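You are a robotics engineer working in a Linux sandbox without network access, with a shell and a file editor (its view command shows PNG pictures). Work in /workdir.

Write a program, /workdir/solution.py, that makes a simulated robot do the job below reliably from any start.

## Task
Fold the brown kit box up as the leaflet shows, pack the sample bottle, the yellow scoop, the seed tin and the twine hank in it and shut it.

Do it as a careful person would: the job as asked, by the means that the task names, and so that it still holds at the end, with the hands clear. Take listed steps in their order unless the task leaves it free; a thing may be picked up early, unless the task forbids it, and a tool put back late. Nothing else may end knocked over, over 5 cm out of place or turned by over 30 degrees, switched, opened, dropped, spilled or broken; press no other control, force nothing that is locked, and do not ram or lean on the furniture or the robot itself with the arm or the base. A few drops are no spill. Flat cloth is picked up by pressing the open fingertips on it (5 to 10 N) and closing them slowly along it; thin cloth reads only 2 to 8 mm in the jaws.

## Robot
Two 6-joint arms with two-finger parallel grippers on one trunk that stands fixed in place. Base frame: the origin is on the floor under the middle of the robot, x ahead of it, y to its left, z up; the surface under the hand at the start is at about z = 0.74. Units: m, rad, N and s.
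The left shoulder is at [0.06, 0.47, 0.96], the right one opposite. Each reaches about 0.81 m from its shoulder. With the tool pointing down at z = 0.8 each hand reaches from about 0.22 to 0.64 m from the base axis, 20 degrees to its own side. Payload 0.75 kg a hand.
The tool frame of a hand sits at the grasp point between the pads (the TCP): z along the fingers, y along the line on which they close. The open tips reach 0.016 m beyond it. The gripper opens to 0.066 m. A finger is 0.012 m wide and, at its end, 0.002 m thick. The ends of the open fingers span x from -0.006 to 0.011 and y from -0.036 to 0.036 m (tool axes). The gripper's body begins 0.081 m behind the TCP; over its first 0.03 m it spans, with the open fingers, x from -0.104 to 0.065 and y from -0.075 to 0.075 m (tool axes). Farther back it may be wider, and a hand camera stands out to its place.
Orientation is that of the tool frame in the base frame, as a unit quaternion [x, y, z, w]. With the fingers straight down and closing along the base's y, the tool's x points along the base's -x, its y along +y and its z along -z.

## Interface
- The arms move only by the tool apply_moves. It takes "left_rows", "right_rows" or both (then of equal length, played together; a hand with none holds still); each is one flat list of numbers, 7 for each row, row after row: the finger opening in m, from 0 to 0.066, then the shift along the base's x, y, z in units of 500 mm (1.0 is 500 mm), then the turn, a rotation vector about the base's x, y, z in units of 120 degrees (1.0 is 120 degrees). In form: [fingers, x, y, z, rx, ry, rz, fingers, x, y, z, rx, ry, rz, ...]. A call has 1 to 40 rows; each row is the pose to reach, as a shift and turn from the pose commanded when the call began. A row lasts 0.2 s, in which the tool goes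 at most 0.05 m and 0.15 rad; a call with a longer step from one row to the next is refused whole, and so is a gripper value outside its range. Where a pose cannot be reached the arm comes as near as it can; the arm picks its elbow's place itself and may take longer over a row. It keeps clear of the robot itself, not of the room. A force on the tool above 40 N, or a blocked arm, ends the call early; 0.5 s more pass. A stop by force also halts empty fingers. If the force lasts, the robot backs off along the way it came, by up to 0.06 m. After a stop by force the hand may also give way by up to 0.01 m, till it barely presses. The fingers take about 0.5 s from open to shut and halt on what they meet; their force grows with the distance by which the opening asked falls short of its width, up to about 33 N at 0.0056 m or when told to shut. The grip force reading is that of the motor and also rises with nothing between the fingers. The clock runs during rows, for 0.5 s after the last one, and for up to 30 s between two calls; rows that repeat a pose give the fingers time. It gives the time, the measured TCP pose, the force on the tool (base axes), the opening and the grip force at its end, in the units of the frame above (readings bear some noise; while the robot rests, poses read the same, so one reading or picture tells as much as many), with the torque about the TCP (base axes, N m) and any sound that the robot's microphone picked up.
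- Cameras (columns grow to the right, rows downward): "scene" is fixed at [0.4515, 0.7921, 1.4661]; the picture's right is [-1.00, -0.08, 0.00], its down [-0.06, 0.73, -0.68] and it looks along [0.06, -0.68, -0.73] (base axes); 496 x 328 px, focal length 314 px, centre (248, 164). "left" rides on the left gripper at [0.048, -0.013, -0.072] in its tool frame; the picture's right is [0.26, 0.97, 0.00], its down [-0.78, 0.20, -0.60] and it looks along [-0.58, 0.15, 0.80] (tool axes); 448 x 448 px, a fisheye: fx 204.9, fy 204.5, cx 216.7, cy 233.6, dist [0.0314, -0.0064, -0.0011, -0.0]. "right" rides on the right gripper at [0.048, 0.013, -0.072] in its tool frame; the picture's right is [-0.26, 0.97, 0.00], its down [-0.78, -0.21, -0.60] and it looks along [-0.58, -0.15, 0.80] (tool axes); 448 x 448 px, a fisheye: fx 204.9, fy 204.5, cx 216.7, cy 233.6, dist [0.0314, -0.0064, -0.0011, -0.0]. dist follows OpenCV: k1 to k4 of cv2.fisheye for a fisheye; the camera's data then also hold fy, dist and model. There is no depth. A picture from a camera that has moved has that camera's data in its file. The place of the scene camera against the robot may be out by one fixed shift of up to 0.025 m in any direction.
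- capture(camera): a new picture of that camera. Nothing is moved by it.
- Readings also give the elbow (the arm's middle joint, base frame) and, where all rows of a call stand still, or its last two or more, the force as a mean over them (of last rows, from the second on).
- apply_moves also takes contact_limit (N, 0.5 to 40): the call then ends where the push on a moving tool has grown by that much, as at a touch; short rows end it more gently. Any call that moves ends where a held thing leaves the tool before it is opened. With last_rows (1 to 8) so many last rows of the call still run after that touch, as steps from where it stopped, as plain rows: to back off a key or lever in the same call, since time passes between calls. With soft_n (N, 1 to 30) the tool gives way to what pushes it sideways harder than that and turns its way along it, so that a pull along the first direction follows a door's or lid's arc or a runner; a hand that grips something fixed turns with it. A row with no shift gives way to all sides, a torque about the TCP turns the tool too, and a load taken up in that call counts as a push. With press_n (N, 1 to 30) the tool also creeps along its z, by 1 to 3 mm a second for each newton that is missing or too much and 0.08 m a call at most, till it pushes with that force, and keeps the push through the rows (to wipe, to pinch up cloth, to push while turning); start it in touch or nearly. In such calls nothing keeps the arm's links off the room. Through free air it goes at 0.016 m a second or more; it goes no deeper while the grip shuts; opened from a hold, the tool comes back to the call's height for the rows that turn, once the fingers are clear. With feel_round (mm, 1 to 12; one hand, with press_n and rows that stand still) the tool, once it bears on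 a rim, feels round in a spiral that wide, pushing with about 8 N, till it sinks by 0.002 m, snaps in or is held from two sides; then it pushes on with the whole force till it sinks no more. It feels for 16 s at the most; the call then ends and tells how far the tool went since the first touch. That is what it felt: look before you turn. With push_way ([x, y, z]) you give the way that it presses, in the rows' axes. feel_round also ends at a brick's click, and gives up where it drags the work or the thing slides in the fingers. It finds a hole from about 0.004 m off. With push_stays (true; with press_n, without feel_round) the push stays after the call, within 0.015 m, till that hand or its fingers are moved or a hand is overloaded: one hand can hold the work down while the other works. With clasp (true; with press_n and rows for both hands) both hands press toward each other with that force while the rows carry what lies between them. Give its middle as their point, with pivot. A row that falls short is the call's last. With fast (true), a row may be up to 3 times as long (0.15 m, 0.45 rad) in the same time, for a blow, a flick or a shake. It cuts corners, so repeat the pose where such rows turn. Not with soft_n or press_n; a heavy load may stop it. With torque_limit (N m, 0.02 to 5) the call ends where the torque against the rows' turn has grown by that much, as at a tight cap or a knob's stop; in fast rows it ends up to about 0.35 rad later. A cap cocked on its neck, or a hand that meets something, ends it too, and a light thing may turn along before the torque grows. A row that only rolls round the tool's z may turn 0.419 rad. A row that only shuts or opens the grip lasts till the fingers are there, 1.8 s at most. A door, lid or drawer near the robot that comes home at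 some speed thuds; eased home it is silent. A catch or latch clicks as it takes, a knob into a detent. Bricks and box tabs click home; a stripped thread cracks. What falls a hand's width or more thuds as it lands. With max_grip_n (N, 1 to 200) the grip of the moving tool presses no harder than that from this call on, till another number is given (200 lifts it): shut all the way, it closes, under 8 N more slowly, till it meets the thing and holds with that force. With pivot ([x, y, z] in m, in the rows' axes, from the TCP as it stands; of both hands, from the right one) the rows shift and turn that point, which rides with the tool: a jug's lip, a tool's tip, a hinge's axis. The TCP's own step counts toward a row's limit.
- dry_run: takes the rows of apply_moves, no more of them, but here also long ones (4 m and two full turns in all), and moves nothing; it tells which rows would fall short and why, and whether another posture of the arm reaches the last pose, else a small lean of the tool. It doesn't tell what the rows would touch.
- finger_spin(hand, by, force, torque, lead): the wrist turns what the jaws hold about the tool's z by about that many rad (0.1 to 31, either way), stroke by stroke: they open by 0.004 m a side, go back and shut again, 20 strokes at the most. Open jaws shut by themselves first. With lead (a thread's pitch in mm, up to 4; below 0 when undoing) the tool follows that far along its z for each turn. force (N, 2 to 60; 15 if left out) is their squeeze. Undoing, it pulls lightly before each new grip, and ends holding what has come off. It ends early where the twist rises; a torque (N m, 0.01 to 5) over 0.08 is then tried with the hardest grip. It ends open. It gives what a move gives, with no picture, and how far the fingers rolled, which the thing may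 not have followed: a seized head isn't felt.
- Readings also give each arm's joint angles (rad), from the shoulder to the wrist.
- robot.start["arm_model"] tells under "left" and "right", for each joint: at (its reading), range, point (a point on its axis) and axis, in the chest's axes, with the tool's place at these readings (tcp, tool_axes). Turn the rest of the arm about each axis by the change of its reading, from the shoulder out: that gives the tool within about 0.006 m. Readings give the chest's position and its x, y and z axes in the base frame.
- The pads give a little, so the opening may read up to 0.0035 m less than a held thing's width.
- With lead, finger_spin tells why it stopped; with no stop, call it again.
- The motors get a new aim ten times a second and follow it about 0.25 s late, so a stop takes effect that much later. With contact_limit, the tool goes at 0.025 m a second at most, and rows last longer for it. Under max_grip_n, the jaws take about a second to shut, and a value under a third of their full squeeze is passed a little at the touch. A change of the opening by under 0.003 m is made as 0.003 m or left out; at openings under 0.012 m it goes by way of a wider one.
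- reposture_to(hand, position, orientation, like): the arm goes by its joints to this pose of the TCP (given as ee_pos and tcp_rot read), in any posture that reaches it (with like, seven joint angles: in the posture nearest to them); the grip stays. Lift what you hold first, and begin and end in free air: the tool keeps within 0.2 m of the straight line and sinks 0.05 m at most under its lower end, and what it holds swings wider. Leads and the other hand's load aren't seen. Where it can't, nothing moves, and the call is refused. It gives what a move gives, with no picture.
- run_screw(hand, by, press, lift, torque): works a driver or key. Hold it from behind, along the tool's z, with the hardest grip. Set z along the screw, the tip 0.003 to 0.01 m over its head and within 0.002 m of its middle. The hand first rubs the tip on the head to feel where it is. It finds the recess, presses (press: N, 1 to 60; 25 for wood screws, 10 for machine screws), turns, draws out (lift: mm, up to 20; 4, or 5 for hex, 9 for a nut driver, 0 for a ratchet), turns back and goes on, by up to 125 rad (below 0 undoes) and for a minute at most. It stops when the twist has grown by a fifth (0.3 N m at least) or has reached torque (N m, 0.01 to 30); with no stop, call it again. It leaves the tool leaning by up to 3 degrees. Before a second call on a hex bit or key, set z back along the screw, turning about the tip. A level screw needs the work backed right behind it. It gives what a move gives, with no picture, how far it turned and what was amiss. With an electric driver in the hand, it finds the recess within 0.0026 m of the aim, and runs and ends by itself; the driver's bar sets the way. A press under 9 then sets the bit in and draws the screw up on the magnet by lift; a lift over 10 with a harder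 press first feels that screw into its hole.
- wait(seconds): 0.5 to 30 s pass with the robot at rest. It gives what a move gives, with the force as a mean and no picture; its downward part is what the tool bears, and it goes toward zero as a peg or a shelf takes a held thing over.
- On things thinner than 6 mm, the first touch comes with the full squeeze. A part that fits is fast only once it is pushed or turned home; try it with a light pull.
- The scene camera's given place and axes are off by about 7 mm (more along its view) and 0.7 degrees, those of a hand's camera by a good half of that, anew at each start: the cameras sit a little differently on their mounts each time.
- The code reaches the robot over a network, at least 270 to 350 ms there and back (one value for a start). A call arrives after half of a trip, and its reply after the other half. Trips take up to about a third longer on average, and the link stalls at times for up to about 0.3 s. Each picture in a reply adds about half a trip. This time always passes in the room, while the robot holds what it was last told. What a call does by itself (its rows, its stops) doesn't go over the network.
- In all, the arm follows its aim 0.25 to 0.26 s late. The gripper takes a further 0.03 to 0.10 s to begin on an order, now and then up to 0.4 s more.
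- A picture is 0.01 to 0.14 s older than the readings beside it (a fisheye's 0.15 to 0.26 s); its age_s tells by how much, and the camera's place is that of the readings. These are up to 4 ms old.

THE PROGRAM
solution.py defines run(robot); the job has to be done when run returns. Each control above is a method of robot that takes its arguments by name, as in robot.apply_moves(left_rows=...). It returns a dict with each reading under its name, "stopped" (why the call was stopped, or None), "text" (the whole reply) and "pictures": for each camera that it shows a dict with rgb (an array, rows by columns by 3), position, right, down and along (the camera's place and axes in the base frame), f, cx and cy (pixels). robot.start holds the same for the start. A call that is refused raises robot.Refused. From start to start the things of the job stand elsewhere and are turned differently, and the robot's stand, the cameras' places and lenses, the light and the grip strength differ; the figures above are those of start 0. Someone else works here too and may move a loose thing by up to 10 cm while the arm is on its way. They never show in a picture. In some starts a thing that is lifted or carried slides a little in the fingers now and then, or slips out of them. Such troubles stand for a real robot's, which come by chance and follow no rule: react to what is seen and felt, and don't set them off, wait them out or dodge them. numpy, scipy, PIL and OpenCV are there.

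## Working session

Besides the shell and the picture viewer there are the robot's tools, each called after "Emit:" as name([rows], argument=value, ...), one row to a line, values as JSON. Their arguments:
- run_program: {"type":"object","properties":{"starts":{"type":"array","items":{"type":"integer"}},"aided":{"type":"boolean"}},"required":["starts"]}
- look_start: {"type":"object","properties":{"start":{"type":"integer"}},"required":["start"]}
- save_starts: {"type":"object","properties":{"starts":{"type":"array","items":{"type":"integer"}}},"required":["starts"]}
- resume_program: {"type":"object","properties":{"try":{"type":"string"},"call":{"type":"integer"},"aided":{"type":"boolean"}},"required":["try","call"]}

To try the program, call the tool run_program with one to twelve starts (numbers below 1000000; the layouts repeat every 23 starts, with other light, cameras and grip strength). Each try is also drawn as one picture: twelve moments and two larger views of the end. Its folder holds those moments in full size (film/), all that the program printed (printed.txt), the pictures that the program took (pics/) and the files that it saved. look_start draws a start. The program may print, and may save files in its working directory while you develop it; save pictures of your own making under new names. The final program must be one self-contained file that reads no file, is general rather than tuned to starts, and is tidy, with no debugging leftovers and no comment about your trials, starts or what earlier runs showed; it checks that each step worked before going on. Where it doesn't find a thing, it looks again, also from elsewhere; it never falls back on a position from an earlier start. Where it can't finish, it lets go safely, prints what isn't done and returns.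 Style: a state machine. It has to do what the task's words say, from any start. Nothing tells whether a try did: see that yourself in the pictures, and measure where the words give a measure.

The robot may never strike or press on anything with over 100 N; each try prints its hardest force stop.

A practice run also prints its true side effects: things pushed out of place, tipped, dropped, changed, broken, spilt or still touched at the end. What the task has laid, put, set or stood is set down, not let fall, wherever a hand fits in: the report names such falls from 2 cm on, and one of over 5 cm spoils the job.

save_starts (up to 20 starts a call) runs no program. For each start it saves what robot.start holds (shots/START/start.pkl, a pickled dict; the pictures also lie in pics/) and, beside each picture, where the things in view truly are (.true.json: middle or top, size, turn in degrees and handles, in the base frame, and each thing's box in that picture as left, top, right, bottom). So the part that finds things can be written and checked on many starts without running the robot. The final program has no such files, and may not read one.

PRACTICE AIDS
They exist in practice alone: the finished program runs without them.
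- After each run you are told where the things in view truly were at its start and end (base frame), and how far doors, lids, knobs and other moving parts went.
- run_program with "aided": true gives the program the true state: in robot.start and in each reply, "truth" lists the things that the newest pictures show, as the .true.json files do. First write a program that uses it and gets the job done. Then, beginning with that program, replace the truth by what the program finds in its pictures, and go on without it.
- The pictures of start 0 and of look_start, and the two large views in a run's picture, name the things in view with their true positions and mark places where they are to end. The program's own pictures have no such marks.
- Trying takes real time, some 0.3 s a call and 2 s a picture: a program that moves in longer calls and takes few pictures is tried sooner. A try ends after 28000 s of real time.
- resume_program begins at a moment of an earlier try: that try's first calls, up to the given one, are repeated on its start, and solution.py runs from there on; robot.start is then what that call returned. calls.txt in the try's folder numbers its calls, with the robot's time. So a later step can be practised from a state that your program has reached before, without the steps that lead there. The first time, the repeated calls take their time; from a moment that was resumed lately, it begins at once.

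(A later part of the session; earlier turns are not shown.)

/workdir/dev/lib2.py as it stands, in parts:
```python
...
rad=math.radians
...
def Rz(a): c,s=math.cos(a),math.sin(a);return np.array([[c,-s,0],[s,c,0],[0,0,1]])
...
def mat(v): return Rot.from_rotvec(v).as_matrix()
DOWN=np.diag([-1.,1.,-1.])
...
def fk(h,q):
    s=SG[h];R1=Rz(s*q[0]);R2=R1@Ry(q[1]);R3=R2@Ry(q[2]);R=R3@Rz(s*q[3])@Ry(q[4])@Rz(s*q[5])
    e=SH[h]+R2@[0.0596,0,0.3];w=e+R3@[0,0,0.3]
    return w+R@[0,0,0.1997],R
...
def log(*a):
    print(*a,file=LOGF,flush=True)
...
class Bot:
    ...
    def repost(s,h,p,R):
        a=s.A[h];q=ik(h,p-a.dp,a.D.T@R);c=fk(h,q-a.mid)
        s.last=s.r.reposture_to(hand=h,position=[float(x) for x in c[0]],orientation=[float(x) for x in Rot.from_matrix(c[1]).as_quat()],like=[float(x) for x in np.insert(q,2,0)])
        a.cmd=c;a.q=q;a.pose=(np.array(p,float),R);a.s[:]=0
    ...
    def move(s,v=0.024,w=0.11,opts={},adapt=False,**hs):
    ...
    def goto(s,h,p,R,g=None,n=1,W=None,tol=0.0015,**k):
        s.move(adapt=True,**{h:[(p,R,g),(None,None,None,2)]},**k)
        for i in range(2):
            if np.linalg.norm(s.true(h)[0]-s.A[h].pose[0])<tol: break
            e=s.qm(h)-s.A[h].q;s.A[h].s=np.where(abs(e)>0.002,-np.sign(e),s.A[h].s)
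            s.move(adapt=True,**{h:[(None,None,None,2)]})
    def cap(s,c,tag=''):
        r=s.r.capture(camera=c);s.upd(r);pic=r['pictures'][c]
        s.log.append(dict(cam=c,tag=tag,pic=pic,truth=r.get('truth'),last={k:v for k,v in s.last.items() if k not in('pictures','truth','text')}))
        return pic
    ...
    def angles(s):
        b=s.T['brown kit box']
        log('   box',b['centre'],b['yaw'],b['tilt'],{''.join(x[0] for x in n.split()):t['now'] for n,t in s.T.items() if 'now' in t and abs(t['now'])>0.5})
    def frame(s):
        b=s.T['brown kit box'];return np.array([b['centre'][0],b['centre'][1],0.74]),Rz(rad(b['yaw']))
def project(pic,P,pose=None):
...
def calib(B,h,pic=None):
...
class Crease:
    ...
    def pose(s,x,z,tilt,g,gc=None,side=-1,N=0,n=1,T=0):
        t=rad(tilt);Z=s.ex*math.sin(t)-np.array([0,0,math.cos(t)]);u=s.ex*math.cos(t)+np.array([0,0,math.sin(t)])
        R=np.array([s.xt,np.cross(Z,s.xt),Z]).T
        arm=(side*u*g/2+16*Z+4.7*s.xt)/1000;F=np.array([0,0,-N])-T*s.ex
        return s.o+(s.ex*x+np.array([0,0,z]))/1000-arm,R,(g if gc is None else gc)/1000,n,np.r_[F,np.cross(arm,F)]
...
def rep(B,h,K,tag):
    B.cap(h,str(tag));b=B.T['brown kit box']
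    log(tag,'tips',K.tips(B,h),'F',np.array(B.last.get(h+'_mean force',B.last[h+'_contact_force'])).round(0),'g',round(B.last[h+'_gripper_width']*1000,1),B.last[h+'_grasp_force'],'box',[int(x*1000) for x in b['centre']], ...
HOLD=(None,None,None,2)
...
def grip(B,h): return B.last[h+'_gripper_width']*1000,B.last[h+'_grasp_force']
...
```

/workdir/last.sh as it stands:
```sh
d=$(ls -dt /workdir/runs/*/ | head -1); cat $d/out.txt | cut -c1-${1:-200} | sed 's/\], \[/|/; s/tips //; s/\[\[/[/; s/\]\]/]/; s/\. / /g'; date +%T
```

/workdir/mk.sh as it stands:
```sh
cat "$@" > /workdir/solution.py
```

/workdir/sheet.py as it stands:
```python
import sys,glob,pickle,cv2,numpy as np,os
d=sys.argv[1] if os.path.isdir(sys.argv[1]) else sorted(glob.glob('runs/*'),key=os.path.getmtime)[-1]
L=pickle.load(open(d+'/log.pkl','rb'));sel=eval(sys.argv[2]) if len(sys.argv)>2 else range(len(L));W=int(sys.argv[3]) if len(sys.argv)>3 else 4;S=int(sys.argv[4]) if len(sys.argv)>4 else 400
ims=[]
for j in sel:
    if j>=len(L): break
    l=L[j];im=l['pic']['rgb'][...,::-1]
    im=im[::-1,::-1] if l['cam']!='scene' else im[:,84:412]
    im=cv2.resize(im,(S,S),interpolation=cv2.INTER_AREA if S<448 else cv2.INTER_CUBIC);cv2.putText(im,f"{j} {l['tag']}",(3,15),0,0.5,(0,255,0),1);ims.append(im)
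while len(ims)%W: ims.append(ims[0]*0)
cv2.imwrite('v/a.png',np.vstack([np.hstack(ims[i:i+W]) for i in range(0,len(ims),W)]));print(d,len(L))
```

```bash
cd /workdir && cat > dev/e8.py <<'EOF'
def job(B):
    h='left'
    B.last=B.r.apply_moves(left_rows=[0.058,0,0,0.01,0,0,0, 0.066,0,0,0.02,0,0,0, 0.066,-0.02,0,0.05,0,0,0, 0.066,-0.03,0,0.1,0,0,0, 0.066,-0.03,0,0.19,0,0,0]);B.A[h].g=0.066
    B.cap('scene');c,Rb=B.frame();B.angles()
    R0=Rb@Rz(rad(-90))@DOWN
    B.repost(h,c+[0,0,0.09],R0);B.goto(h,c+[0,0,0.07],R0);calib(B,h)
    # friction of the tips on the card
    K=Crease(c,Rb,(0,0),(-1,0),(0,1))
    B.goto(h,*K.pose(0,10,0,66,side=0))
    for N in (6,14):
        B.move(v=0.004,left=[K.pose(0,3,0,66,side=0),K.pose(0,3,0,66,side=0,N=N,n=2),HOLD]);rep(B,h,K,('N',N))
        for g in (58,50,42,50,58):
            B.move(left=[K.pose(0,3,0,66,g,side=0,N=N,n=3),HOLD]);log(g,grip(B,h),np.round(B.last[h+'_mean force']))
        B.move(v=0.004,left=[K.pose(0,10,0,66,side=0),HOLD]);rep(B,h,K,'up')
    for g in (58,50,58):
        B.move(left=[K.pose(0,10,0,66,g,side=0,n=3),HOLD]);log('air',g,grip(B,h))
    c,Rb=B.frame();K=Crease(c,Rb,(-101.5,0),(-1,0),(0,1))
    # straddle
    B.move(left=[K.pose(5,50,0,50)]);B.goto(h,*K.pose(50,30,-25,50,side=1));B.goto(h,*K.pose(42,4,-25,40,side=1));rep(B,h,K,'out')
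    B.goto(h,*K.pose(34,3,-25,34,side=1));rep(B,h,K,'in')
    for t,g in ((-25,28),(-15,28),(-5,28),(5,28),(5,22),(5,16),(5,10),(5,16),(5,10),(15,10),(25,10),(35,10),(35,6),(35,12)):
        a=rad(t+25);x,z=(3.2,17.4)
        if g<28: x,z=(0,17.4)
        B.move(w=0.05,left=[K.pose(x*math.cos(a)-z*math.sin(a)*0.5,max(8,x*math.sin(a)+z*math.cos(a)),t,g,n=3),HOLD]);rep(B,h,K,(t,g));log('      M',B.last[h+'_moment'])
    B.move(left=[K.pose(-12,12,10,50,n=4),K.pose(-20,60,0,60),HOLD]);rep(B,h,K,'free')
EOF
bash mk.sh dev/lib2.py dev/e8.py
```

```text
(no output)
```

Emit:
resume_program(try="014_start0", call=44, aided=true)

```text
start 0: the program ran to its end; ended at 153 s after 64 calls; force stops 0; side effects: none; picture: runs/022_start0/film.png
truly, at the start (base frame, m): brown kit box middle [0.47, 0.252, 0.741], turned -11.0 degrees; sample bottle middle [0.573, -0.021, 0.759], turned -90.0 degrees; brown kit box inside top [0.47, 0.254, 0.743], turned -11.0 degrees; yellow scoop middle [0.574, -0.127, 0.759], turned -90.0 degrees; seed tin middle [0.488, -0.013, 0.759], turned -90.0 degrees; twine hank middle [0.489, -0.123, 0.759], turned -90.0 degrees; brown kit box left front ear middle [0.332, 0.187, 0.741], turned to -0.0 degrees (shut 90.0, open 0.0); brown kit box left side middle [0.349, 0.276, 0.741], turned to 0.0 degrees (shut 90.0, open 0.0); brown kit box wall top middle [0.448, 0.141, 0.741], turned to -0.0 degrees (shut 90.0, open 0.0); brown kit box inner wall middle [0.444, 0.117, 0.741], turned to -0.0 degrees (shut 90.0, open 0.0); brown kit box front wall middle [0.453, 0.166, 0.741], turned to -0.0 degrees (shut 90.0, open 0.0); goods board middle [0.528, -0.068, 0.748], turned -90.0 degrees; brown kit box left back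 ear middle [0.366, 0.362, 0.741], turned to 0.0 degrees (shut 90.0, open 0.0); brown kit box back wall middle [0.487, 0.339, 0.741], turned to -0.0 degrees (shut 90.0, open 0.0); brown kit box right front ear middle [0.574, 0.14, 0.741], turned to -0.0 degrees (shut 90.0, open 0.0); brown kit box right side middle [0.591, 0.229, 0.741], turned to 0.0 degrees (shut 90.0, open 0.0)
truly, at the end (base frame, m): brown kit box middle [0.48, 0.252, 0.742], turned -11.0 degrees; sample bottle middle [0.573, -0.021, 0.759], turned -90.0 degrees; brown kit box inside top [0.48, 0.253, 0.743], turned -11.0 degrees; yellow scoop middle [0.574, -0.127, 0.759], turned -90.0 degrees; seed tin middle [0.488, -0.013, 0.759], turned -90.0 degrees; twine hank middle [0.489, -0.123, 0.759], turned -90.0 degrees; brown kit box left side middle [0.361, 0.274, 0.751], turned to 26.0 degrees (shut 90.0, open 0.0); brown kit box left back ear middle [0.378, 0.36, 0.751], turned to 0.0 degrees (shut 90.0, open 0.0); brown kit box left front ear middle [0.345, 0.185, 0.751], turned to 0.0 degrees (shut 90.0, open 0.0); brown kit box back wall middle [0.496, 0.338, 0.742], turned to -0.0 degrees (shut 90.0, open 0.0); brown kit box front wall middle [0.464, 0.165, 0.742], turned to 0.0 degrees (shut 90.0, open 0.0); brown kit box wall top middle [0.459, 0.14, 0.742], turned to -0.0 degrees (shut 90.0, open 0.0); brown kit box left lid wing middle [0.401, 0.443, 0.742], turned to 0.0 degrees (shut 90.0, open 0.0); brown kit box inner wall middle [0.455, 0.117, 0.742], turned to -0.0 degrees (shut 90.0, open 0.0); brown kit box lid middle [0.512, 0.42, 0.742], turned to 0.0 degrees (shut 90.0, open 0.0); brown kit box right side middle [0.601, 0.229, 0.742], turned to 2.5 degrees (shut 90.0,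 open 0.0)
truly, parts that move: brown kit box left front ear turns from 90 (shut) to 0 (open) degrees: -0 at the start, -0 to -0 on the way, 0 at the end; brown kit box left side turns from 90 (shut) to 0 (open) degrees: 0 at the start, 0 to 55.6 on the way, 26 at the end; brown kit box wall top turns from 90 (shut) to 0 (open) degrees: -0 at the start, -0 to -0 on the way, -0 at the end; brown kit box inner wall turns from 90 (shut) to 0 (open) degrees: -0 at the start, -0 to -0 on the way, -0 at the end; brown kit box front wall turns from 90 (shut) to 0 (open) degrees: -0 at the start, -0 to 0.1 on the way, 0 at the end; brown kit box left back ear turns from 90 (shut) to 0 (open) degrees: 0 at the start, 0 to 0 on the way, 0 at the end; brown kit box back wall turns from 90 (shut) to 0 (open) degrees: -0 at the start, -0 to -0 on the way, -0 at the end; brown kit box right front ear turns from 90 (shut) to 0 (open) degrees: -0 at the start, -0 to -0 on the way, 0 at the end
```

```bash
cd /workdir && bash last.sh 150
```

```text
   box [0.468, 0.254, 0.742] -11.0 0 {'ls': 26.0, 'rs': 2.5}
mount left [-1.2  1  -3.3] 1.36 0.22
calib left 119 0.28 [ 8.2 -2.1 -6.2] [-2.2  3   2.3]
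('N', 6) [-29.3, -3.8|36.5, -3.0] F [ 6 -3 10.] g 65.8 0.1 box [468, 254, 741] -11 0 {'ls': 26.0, 'rs': 2.5}
58 (58.8, 0.7) [ 6 -4 13.]
50 (51.0, 2.0) [ 5 -3 15.]
42 (43.2, 2.2) [ 4 -3 15.]
50 (49.2, 0.1) [ 1 -1 12.]
58 (58.0, 0.0) [-4  3 10.]
up [-29.8, 8.3|36.2, 8.9] F [ 1  1 -7.] g 66.0 0.0 box [466, 254, 742] -11 0 {'ls': 26.0, 'rs': 2.5}
('N', 14) [-28.1, -4.3|37.7, -3.3] F [ 4 -1 24.] g 65.8 0.0 box [466, 254, 741] -11 0 {'ls': 26.0, 'rs': 2.5}
58 (59.6, 5.4) [-4  3 26.]
50 (51.0, 4.6) [-3  1 27.]
42 (42.8, 4.7) [-4  3 26.]
50 (49.2, 0.1) [-5  3 27.]
58 (56.2, 0.1) [-0 -1 29.]
up [-28.7, 8.0|37.3, 8.4] F [-2  1 -8.] g 66.0 0.1 box [472, 253, 742] -11 0 {'ls': 26.0, 'rs': 2.5}
air 58 (58.0, 0.0)
air 50 (49.4, 0.0)
air 58 (58.2, 0.0)
out [5.6, 21.4|42.3, 4.5] F [-6  5  5.] g 40.4 0.0 box [472, 253, 742] -11 0 {'ls': 26.0, 'rs': 2.5}
in [3.5, 17.4|34.7, 3.0] F [-7  5  6.] g 34.4 0.1 box [472, 253, 742] -11 0 {'ls': 26.0, 'rs': 2.5}
(-25, 28) [2.9, 17.5|27.6, 5.9] F [-2 -1 -5.] g 27.2 0.1 box [477, 252, 743] -11 1 {'ls': 26.0, 'rs': 2.5}
      M [0.29, -0.27, 0.24]
(-15, 28) [2.9, 16.8|29.1, 9.7] F [-8  6  3.] g 27.2 0.0 box [480, 252, 742] -11 0 {'ls': 26.0, 'rs': 2.5}
      M [-0.32, -0.15, -0.16]
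(-5, 28) [1.5, 15.9|28.6, 13.6] F [-9  6  3.] g 27.2 0.0 box [480, 252, 742] -11 0 {'ls': 26.0, 'rs': 2.5}
      M [-0.26, -0.33, -0.07]
(5, 28) [0.0, 15.3|27.1, 17.7] F [-10   6   3.] g 27.2 0.1 box [480, 252, 742] -11 0 {'ls': 26.0, 'rs': 2.5}
      M [-0.21, -0.36, -0.07]
(5, 22) [-3.5, 13.9|17.6, 15.8] F [-9  7  3.] g 21.2 0.1 box [480, 252, 742] -11 0 {'ls': 26.0, 'rs': 2.5}
      M [-0.31, -0.3, 0.04]
(5, 16) [-3.5, 13.7|12.0, 15.1] F [-10   6   2.] g 15.6 0.0 box [480, 252, 742] -11 0 {'ls': 26.0, 'rs': 2.5}
      M [-0.23, -0.35, 0.0]
(5, 10) [-3.4, 13.9|6.8, 14.8] F [-10   6   2.] g 10.2 0.1 box [480, 252, 742] -11 0 {'ls': 26.0, 'rs': 2.5}
      M [-0.22, -0.34, -0.01]
(5, 16) [-4.8, 16.2|11.3, 17.4] F [11 -7 -5.] g 16.2 0.2 box [480, 252, 742] -11 0 {'ls': 26.0, 'rs': 2.5}
      M [0.23, 0.36, 0.04]
(5, 10) [-4.2, 13.4|6.1, 14.3] F [-10   6   2.] g 10.4 0.0 box [480, 252, 742] -11 0 {'ls': 26.0, 'rs': 2.5}
      M [-0.21, -0.31, 0.0]
(15, 10) [-5.1, 11.4|4.9, 14.1] F [-11   6   3.] g 10.4 0.1 box [480, 252, 742] -11 0 {'ls': 26.0, 'rs': 2.5}
      M [-0.16, -0.38, -0.05]
(25, 10) [-5.8, 9.1|3.6, 13.5] F [-12   7   3.] g 10.4 0.0 box [480, 252, 742] -11 0 {'ls': 26.0, 'rs': 2.5}
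      M [-0.13, -0.4, -0.02]
(35, 10) [-7.1, 6.6|1.4, 12.6] F [-13   7   3.] g 10.4 0.1 box [480, 252, 742] -11 0 {'ls': 26.0, 'rs': 2.5}
      M [-0.16, -0.44, 0.01]
(35, 6) [-6.7, 6.3|-1.1, 10.2] F [-14   7   3.] g 6.8 0.0 box [480, 252, 742] -11 0 {'ls': 26.0, 'rs': 2.5}
      M [-0.22, -0.35, 0.12]
(35, 12) [-8.1, 6.4|2.4, 13.7] F [14 -7 -6.] g 12.8 0.0 box [480, 252, 742] -11 0 {'ls': 26.0, 'rs': 2.5}
      M [0.19, 0.32, -0.13]
free [-21.1, 62.5|38.9, 62.0] F [10 -7 -3.] g 60.0 0.1 box [480, 252, 742] -11 0 {'ls': 26.0, 'rs': 2.5}
01:56:05
```

```bash
cd /workdir && python3 sheet.py - "[1,2,6,7,8,21]" 3 448
```

```text
runs/022_start0 23
```

View /workdir/v/a.png

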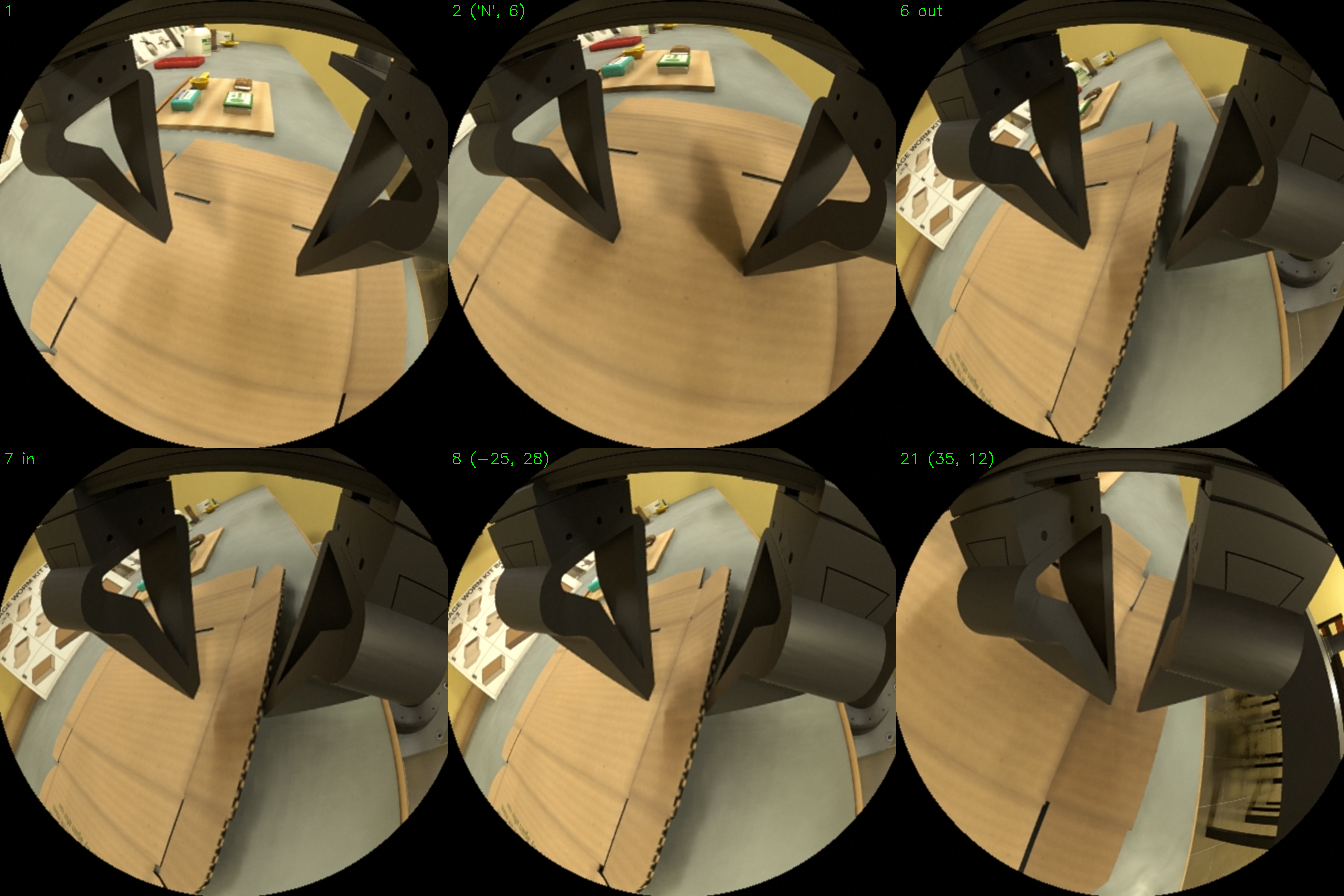

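```bash
cd /workdir; ls shots/0/pics; python3 - <<'EOF'
import cv2,numpy as np,pickle
ims=[]
for i in range(23):
    d=pickle.load(open(f'shots/{i}/start.pkl','rb'))
    im=cv2.resize(d['pictures']['left']['rgb'][::-1,::-1,::-1],(240,240),interpolation=cv2.INTER_AREA);cv2.putText(im,str(i),(3,15),0,0.5,(0,255,0),1);ims.append(im)
ims.append(ims[0]*0)
cv2.imwrite('v/a.png',np.vstack([np.hstack(ims[i:i+6]) for i in range(0,24,6)]))
EOF
```

```text
000_left.json
000_left.png
000_left.true.json
000_right.json
000_right.png
000_right.true.json
000_scene.json
000_scene.png
000_scene.true.json
```

View /workdir/v/a.png

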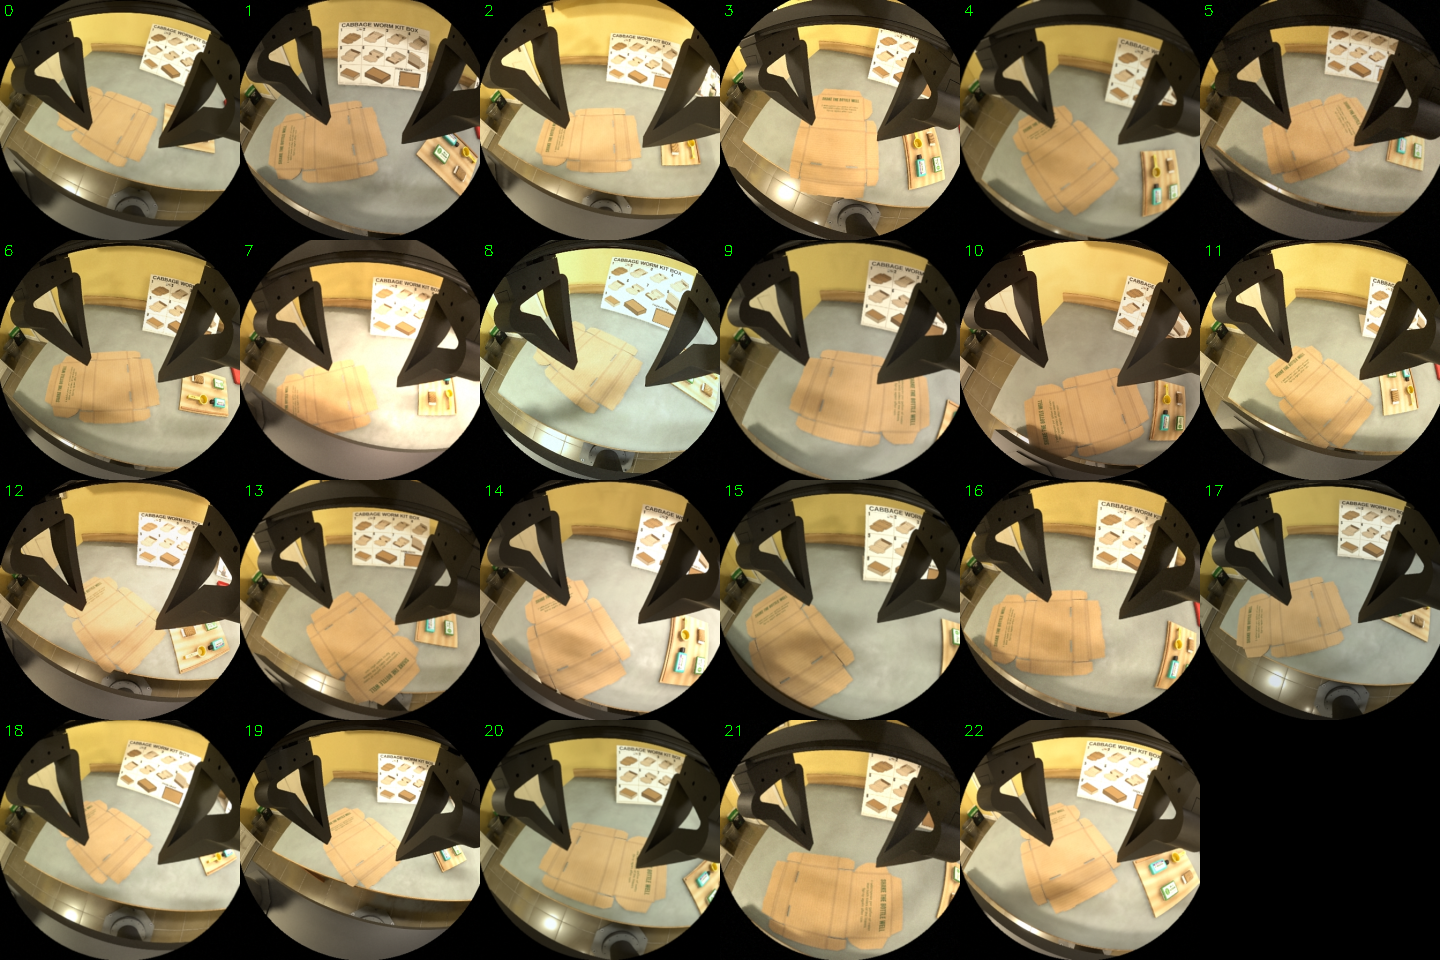

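```bash
cd /workdir && cat > dev/trk.py <<'EOF'
# ---------------------------------------------------------------- the box: panels in mm, drawn flat
def both(pts): return pts+[(-x,y) for x,y in pts[::-1]]
PANELS={'base':(None,(0,0),(1,0),both([(101.5,-66.5),(101.5,66.5)])),
 'front':('base',(0,-66.5),(0,-1),both([(102.5,-109.5),(102.5,-66.5)])),
 'top':('front',(0,-109.5),(0,-1),both([(98.6,-116.5),(99,-109.5)])),
 'inner':('top',(0,-116.5),(0,-1),both([(96.5,-156),(98.6,-116.5)])),
 'back':('base',(0,66.5),(0,1),both([(102.5,66.5),(102.5,109.7)])),
 'lid':('back',(0,109.7),(0,1),both([(96.6,109.7),(96.6,232.5)])),
 'flap':('lid',(0,232.5),(0,1),both([(90,232.5),(79.5,267.5)]))}
for _s,_n in ((1,'R'),(-1,'L')):
    for _name,_parent,_at,_out,_pts in (
        ('side','base',(101.5,0),(1,0),[(101.5,-63.3),(145,-63.3),(145,63.3),(101.5,63.3)]),
        ('fear','side'+_n,(123,-63.3),(0,-1),[(104.5,-117),(133,-117),(143,-98),(143,-63.3),(104.5,-63.3)]),
        ('bear','side'+_n,(123,63.3),(0,1),[(104.5,63.3),(143,63.3),(143,95),(133,112),(104.5,112)]),
        ('wing','lid',(96.6,170),(1,0),[(96.6,113),(103,116),(115,128),(130,155),(130,214),(96.6,226.5)])):
        PANELS[_name+_n]=(_parent,(_s*_at[0],_at[1]),(_s*_out[0],_out[1]),[(_s*x,y) for x,y in _pts][::_s])
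NAMES=list(PANELS);IDX={n:i for i,n in enumerate(NAMES)};UP=np.array([0,0,1.]);HALF=1.5
def panel_frames(ang):
    out={'base':(np.eye(3),np.zeros(3))}
    for n in NAMES[1:]:
        parent,at,o,_=PANELS[n];R0,t0=out[parent];at=np.array([at[0],at[1],HALF]);R=mat(np.array([o[1],-o[0],0.])*rad(ang[IDX[n]]))
        out[n]=(R0@R,t0+R0@(at-R@at))
    return np.array([out[n][0] for n in NAMES]),np.array([out[n][1] for n in NAMES])
def _outline():
    planes=[];S=[]
    for k,n in enumerate(NAMES):
        pts=np.array(PANELS[n][3],float);pl=[(0,0,1,2*HALF),(0,0,-1,0)]
        for a,b in zip(pts,np.roll(pts,-1,0)):
            l=np.linalg.norm(b-a);d=(b-a)/l;pl.append((d[1],-d[0],0,d[1]*a[0]-d[0]*a[1]))
            for t in np.linspace(0,l,max(2,round(l/4.5))*2+1)[1::2]:
                p=a+d*t
                if n=='inner' and p[1]<-155.9 and 36<abs(p[0])<76:
                    if not 42<abs(p[0])<70: continue
                    p=p+[0,-2.5]
                if 1.5<t<l-1.5: S+=[(k,*p,z,*d,0,0) for z in (0,2*HALF)]
        planes.append(np.array(pl,float))
    for s in (1,-1):
        S+=[(0,s*x,-59.35,HALF,1,0,0,1) for x in np.arange(40,72,3.5)]
        S+=[(0,s*x,-59.35,2*HALF,0,1,0,2) for x in (37.3,74)]
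    return planes,np.array(S)
PLANES,SAMPLES=_outline()
def cast(fr,o,D):
    """First panel that each ray meets: distance, panel, outward normal of the face."""
    T=np.full(len(D),np.inf);K=np.full(len(D),-1);N=np.zeros((len(D),3))
    for k,pl in enumerate(PLANES):
        n=pl[:,:3]@fr[0][k].T;den=D@n.T;den[abs(den)<1e-9]=1e-9;t=(pl[:,3]+n@(fr[1][k]-o))/den
        enter=np.where(den<0,t,-np.inf);j=enter.argmax(1);t0=enter.max(1)
        hit=(t0<np.where(den>0,t,np.inf).min(1))&(t0>0)&(t0<T);T[hit]=t0[hit];K[hit]=k;N[hit]=n[j[hit]]
    return T,K,N
def unit(v): return v/np.maximum(np.linalg.norm(v,axis=-1,keepdims=True),1e-12)
def sample(im,q,order=1,cval=0): return map_coordinates(im,[q[...,1],q[...,0]],order=order,cval=cval)
class View:
    """One picture of a hand's camera with the pose that the hand read."""
    def __init__(s,pic,p,R,mount):
        s.pic=pic;s.p=p;s.arm=np.array(pic['position'])-p+R@mount;s.C=np.array([pic['right'],pic['down'],pic['along']]).T
        im=pic['rgb'].astype(np.float32);I=im.sum(2);sm=cv2.GaussianBlur(im,(0,0),0.7)
        s.warm=np.log((sm[...,0]+25)/(sm[...,2]+25));s.lum=np.log(sm.sum(2)+60)
        dark=I<np.clip(0.45*np.percentile(I,75),130,230)
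        s.hidden=cv2.dilate(cv2.morphologyEx(dark.astype(np.uint8),cv2.MORPH_OPEN,np.ones((8,8))),np.ones((6,6)))
NA=len(NAMES);BOX=slice(0,6);ANG=slice(6,6+NA);HAND={'left':slice(6+NA,12+NA),'right':slice(12+NA,18+NA)};NX=18+NA
class Tracker:
    """State (mm, degrees): box x y z, tilt x y, yaw; the creases; each hand's error of place and turn."""
    def __init__(s):
        s.x=np.zeros(NX);s.x[2]=740;s.P=np.diag(np.r_[np.array([15,15,.2,.1,.1,5]),np.full(NA,.3),[5,5,5,3,3,3]*2]**2)
    def box(s,x=None):
        x=s.x if x is None else x
        return x[:3].copy(),mat(np.radians([x[3],x[4],0]))@Rz(rad(x[5]))
    def hand(s,h,x=None):
        e=(s.x if x is None else x)[HAND[h]];return e[:3]/1000,mat(np.radians(e[3:]))
    def angle(s,n): return s.x[6+IDX[n]]
    def set(s,i,v,sd):
        i=6+IDX[i] if isinstance(i,str) else i
        s.x[i]=v;s.P[i,:]=0;s.P[:,i]=0;s.P[i,i]=sd*sd
    def loosen(s,i,sd):
        i=np.arange(NX)[6+IDX[i] if isinstance(i,str) else i];s.P[i,i]+=np.square(sd)
    def camera(s,h,v,x):
        """The camera's place (mm) and axes in the box's frame."""
        c,Rb=s.box(x);dp,D=s.hand(h,x);return Rb.T@((v.p+dp+D@v.arm)*1000-c),Rb.T@D@v.C
    def points(s,x,S,fr=None):
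        R,t=fr or panel_frames(x[ANG]);k=S[:,0].astype(int);return np.einsum('nij,nj->ni',R[k],S[:,1:4])+t[k]
    def edges(s,h,v,x):
        """Outline points in view: samples, pixels, pixel normals and kinds (0 against the table, 1 slot, 2 against card)."""
        fr=panel_frames(x[ANG]);cam=s.camera(h,v,x);S=SAMPLES;k=S[:,0].astype(int);P=s.points(x,S,fr)
        ray=P-cam[0];dist=np.linalg.norm(ray,axis=1);ray/=dist[:,None];along=np.einsum('nij,nj->ni',fr[0][k],S[:,4:7]);side=unit(np.cross(ray,along))
        hit=[cast(fr,cam[0],unit(ray*dist[:,None]+side*d)) for d in (-0.4,0.4)]
        flip=hit[0][0]>hit[1][0];near=np.minimum(hit[0][0],hit[1][0]);far=np.maximum(hit[0][0],hit[1][0]);side[flip]*=-1
        own=np.where(flip,hit[1][1],hit[0][1])==k;seen=own&(abs(near-dist)<3)
        wide=cast(fr,cam[0],unit(ray*dist[:,None]+side*(1+dist[:,None]*0.022)))
        kind=np.full(len(S),-1);kind[seen&np.isinf(far)&np.isinf(wide[0])]=0
        kind[seen&np.isfinite(far)&(far>dist+7)]=2
        kind[S[:,7]>0]=np.where((near>dist-5)&(S[:,7]==1),1,-1)[S[:,7]>0]
        u=project(v.pic,P,cam);t=unit(project(v.pic,P+along*0.5,cam)-u);n=np.c_[t[:,1],-t[:,0]]
        n*=np.sign((n*(project(v.pic,P+side*0.5,cam)-u)).sum(1))[:,None]
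        ok=(kind>=0)&(ray@cam[1][:,2]>0.4)&(abs((ray*along).sum(1))<0.97)&(sample(v.hidden,u,0,1)==0)
        return S[ok],u[ok],n[ok],kind[ok]
    def response(s,v,u,n,kind,reach):
        """How much each place along the normals looks like the edge sought, from 0 to 1."""
        off=np.arange(-reach-3,reach+3.01,0.5);t=np.c_[-n[:,1],n[:,0]];q=u[:,None]+n[:,None]*off[None,:,None]
        W,L=(sum(sample(im,q+t[:,None]*d) for d in (-1.5,0,1.5))/3 for im in (v.warm,v.lum));m=slice(6,-6)
        r=np.where((kind==0)[:,None],(W[:,4:-8]-W[:,8:-4])/0.12,np.where((kind==1)[:,None],(np.minimum(L[:,:-12],L[:,12:])-L[:,m])/0.25,abs(L[:,4:-8]-L[:,8:-4])/0.2))
        r=np.maximum(r,0);return off[m],np.where(sample(v.hidden,q[:,m],0,1)>0,0,r/(1+r))
    def score(s,h,v,x,panels=None,reach=1.5):
        S,u,n,kind=s.edges(h,v,x)
        if panels: keep=np.isin(S[:,0],[IDX[p] for p in panels]);u,n,kind=u[keep],n[keep],kind[keep]
        if not len(u): return 0.,0
        return float(s.response(v,u,n,kind,reach)[1].max(1).mean()),len(u)
    def update(s,views,reaches=(14,9,6,4,2.5,2)):
        x0=s.x.copy();x=x0.copy();info=np.linalg.inv(s.P+1e-6*np.eye(NX))
        for reach in reaches:
            obs=[]
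            for h,v in views:
                S,u,n,kind=s.edges(h,v,x)
                if len(u)<5: continue
                off,r=s.response(v,u,n,kind,reach);j=(r*(1-0.3*(off/reach)**2))[:,1:-1].argmax(1)+1;i=np.arange(len(j));best=r[i,j]
                frac=np.clip(0.5*(r[i,j-1]-r[i,j+1])/np.minimum(r[i,j-1]-2*best+r[i,j+1],-1e-9),-1,1);ok=best>0.2
                obs.append((h,v,S[ok],(u+n*(off[j]+0.5*frac)[:,None])[ok],n[ok],(np.choose(kind,[1,1,0.5])*np.minimum(1,best*2))[ok]))
            if not obs: return 0,9
            def res(x):
                fr=panel_frames(x[ANG]);return np.concatenate([((project(v.pic,s.points(x,S,fr),s.camera(h,v,x))-tg)*n).sum(1) for h,v,S,tg,n,w in obs])
            e=res(x);J=np.array([(res(x+d*0.01)-e)/0.01 for d in np.eye(NX)]).T;w0=np.concatenate([o[5] for o in obs]);step=np.zeros(NX)
            for scale in (max(reach/2,.8),)*2+(max(reach/4,.6),)*3+(max(reach/7,.5),)*3:
                w=w0/(1+((e+J@step)/scale)**2)/max(scale,1)**2;H=info+J.T@(J*w[:,None])
                step=np.linalg.solve(H,info@(x0-x)-J.T@(w*e))
            x=x+step
        s.x=x;s.P=np.linalg.inv(H);e=abs(e+J@step)
        return int((e<1).sum()),float((e<1).sum()/sum(len(s.edges(h,v,x)[1]) for h,v in views))
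TRUTH={'front':'front wall','top':'wall top','inner':'inner wall','back':'back wall','lid':'lid','flap':'lid flap'}
for _n,_w in (('R','right'),('L','left')): TRUTH.update({'side'+_n:_w+' side','fear'+_n:_w+' front ear','bear'+_n:_w+' back ear','wing'+_n:_w+' lid wing'})
def overlay(T,h,v,k=2):
    im=cv2.resize(v.pic['rgb'][...,::-1],None,fx=k,fy=k,interpolation=cv2.INTER_CUBIC);S,u,n,kind=T.edges(h,v,T.x)
    for a,b in zip(u,kind): cv2.circle(im,tuple(int(round(c)) for c in (a+.5)*k-.5),1,[(0,0,255),(255,255,0),(255,0,0)][b],-1)
    return im[::-1,::-1].copy()
EOF
cat > dev/t1.py <<'EOF'
import sys,time
exec(open('dev/lib2.py').read());exec(open('dev/trk.py').read())
L=pickle.load(open('runs/022_start0/log.pkl','rb'));T=Tracker();T.x[[0,1,5]]=470,252,-11;T.set('sideL',20,8);T.set('sideR',0,3);ims=[]
for i,l in enumerate(L[1:],1):
    r=l['last'];p=np.array(r['left_ee_pos']);R=fk('left',np.array(r['left_joint angles'])[[0,1,3,4,5,6]])[1]
    v=View(l['pic'],p,R,np.array([-1.2,1,-3.3])/1000);T.loosen(HAND['left'],[1,1,1,.5,.5,.5]);T.loosen([0,1,5],[3,3,1]);T.loosen('sideL',1);t=time.time()
    q=T.update([('left',v)]);tr={x['name']:x for x in l['truth']}['brown kit box']
    if i%2: print(i,q[0],round(q[1],2),T.x[[0,1,5]].round(1),tr['centre'][:2],round(T.angle('sideL'),1),round(T.angle('sideR'),1),T.x[HAND['left']].round(1),round(time.time()-t,2))
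    if i in(1,7): ims.append(overlay(T,'left',v)[100:,100:800])
cv2.imwrite('v/a.png',np.hstack(ims))
EOF
python3 dev/t1.py
```

```text
1 108 0.98 [465.3 251.3 -13.3] [0.468, 0.254] 14.0 0.6 [ 0.5  0.1 -1.6 -1.7  2.5  0.8] 0.21
3 85 0.98 [462.6 250.7 -13.4] [0.466, 0.254] 15.3 0.6 [ 0.8  0.1 -2.3 -1.4  2.4  1. ] 0.16
5 92 0.99 [467.4 249.1 -13.3] [0.472, 0.253] 15.8 0.7 [ 0.3  0.3 -2.1 -1.2  2.5  1.1] 0.17
7 118 0.96 [465.6 246.5  -9.5] [0.472, 0.253] 24.6 1.4 [ 0.5  0.6 -1.2 -0.8 -0.4  6.1] 0.17
9 102 0.94 [476.9 248.1  -9.4] [0.48, 0.252] 26.0 1.3 [-0.8  0.4 -3.1 -0.5  0.8  5.8] 0.17
11 85 0.99 [480.  251.8  -9.2] [0.48, 0.252] 26.4 1.3 [-1.1  0.  -1.  -0.8  1.7  5.5] 0.17
13 62 0.97 [480.1 251.6  -9.1] [0.48, 0.252] 26.3 1.4 [-1.1  0.  -0.4 -0.7  1.7  5.5] 0.17
15 64 1.0 [480.  251.6  -9. ] [0.48, 0.252] 26.6 1.4 [-1.1  0.  -0.1 -0.6  1.8  5.5] 0.17
17 59 0.98 [479.9 251.7  -9.1] [0.48, 0.252] 27.1 1.4 [-1.1  0.   0.9 -0.8  1.9  5.5] 0.16
19 43 0.98 [480.1 252.   -9.2] [0.48, 0.252] 26.4 1.4 [-1.1 -0.   2.3 -1.   2.1  5.5] 0.16
21 42 0.95 [480.1 252.1  -9.2] [0.48, 0.252] 25.8 1.4 [-1.1 -0.   1.9 -1.   2.3  5.4] 0.17
```

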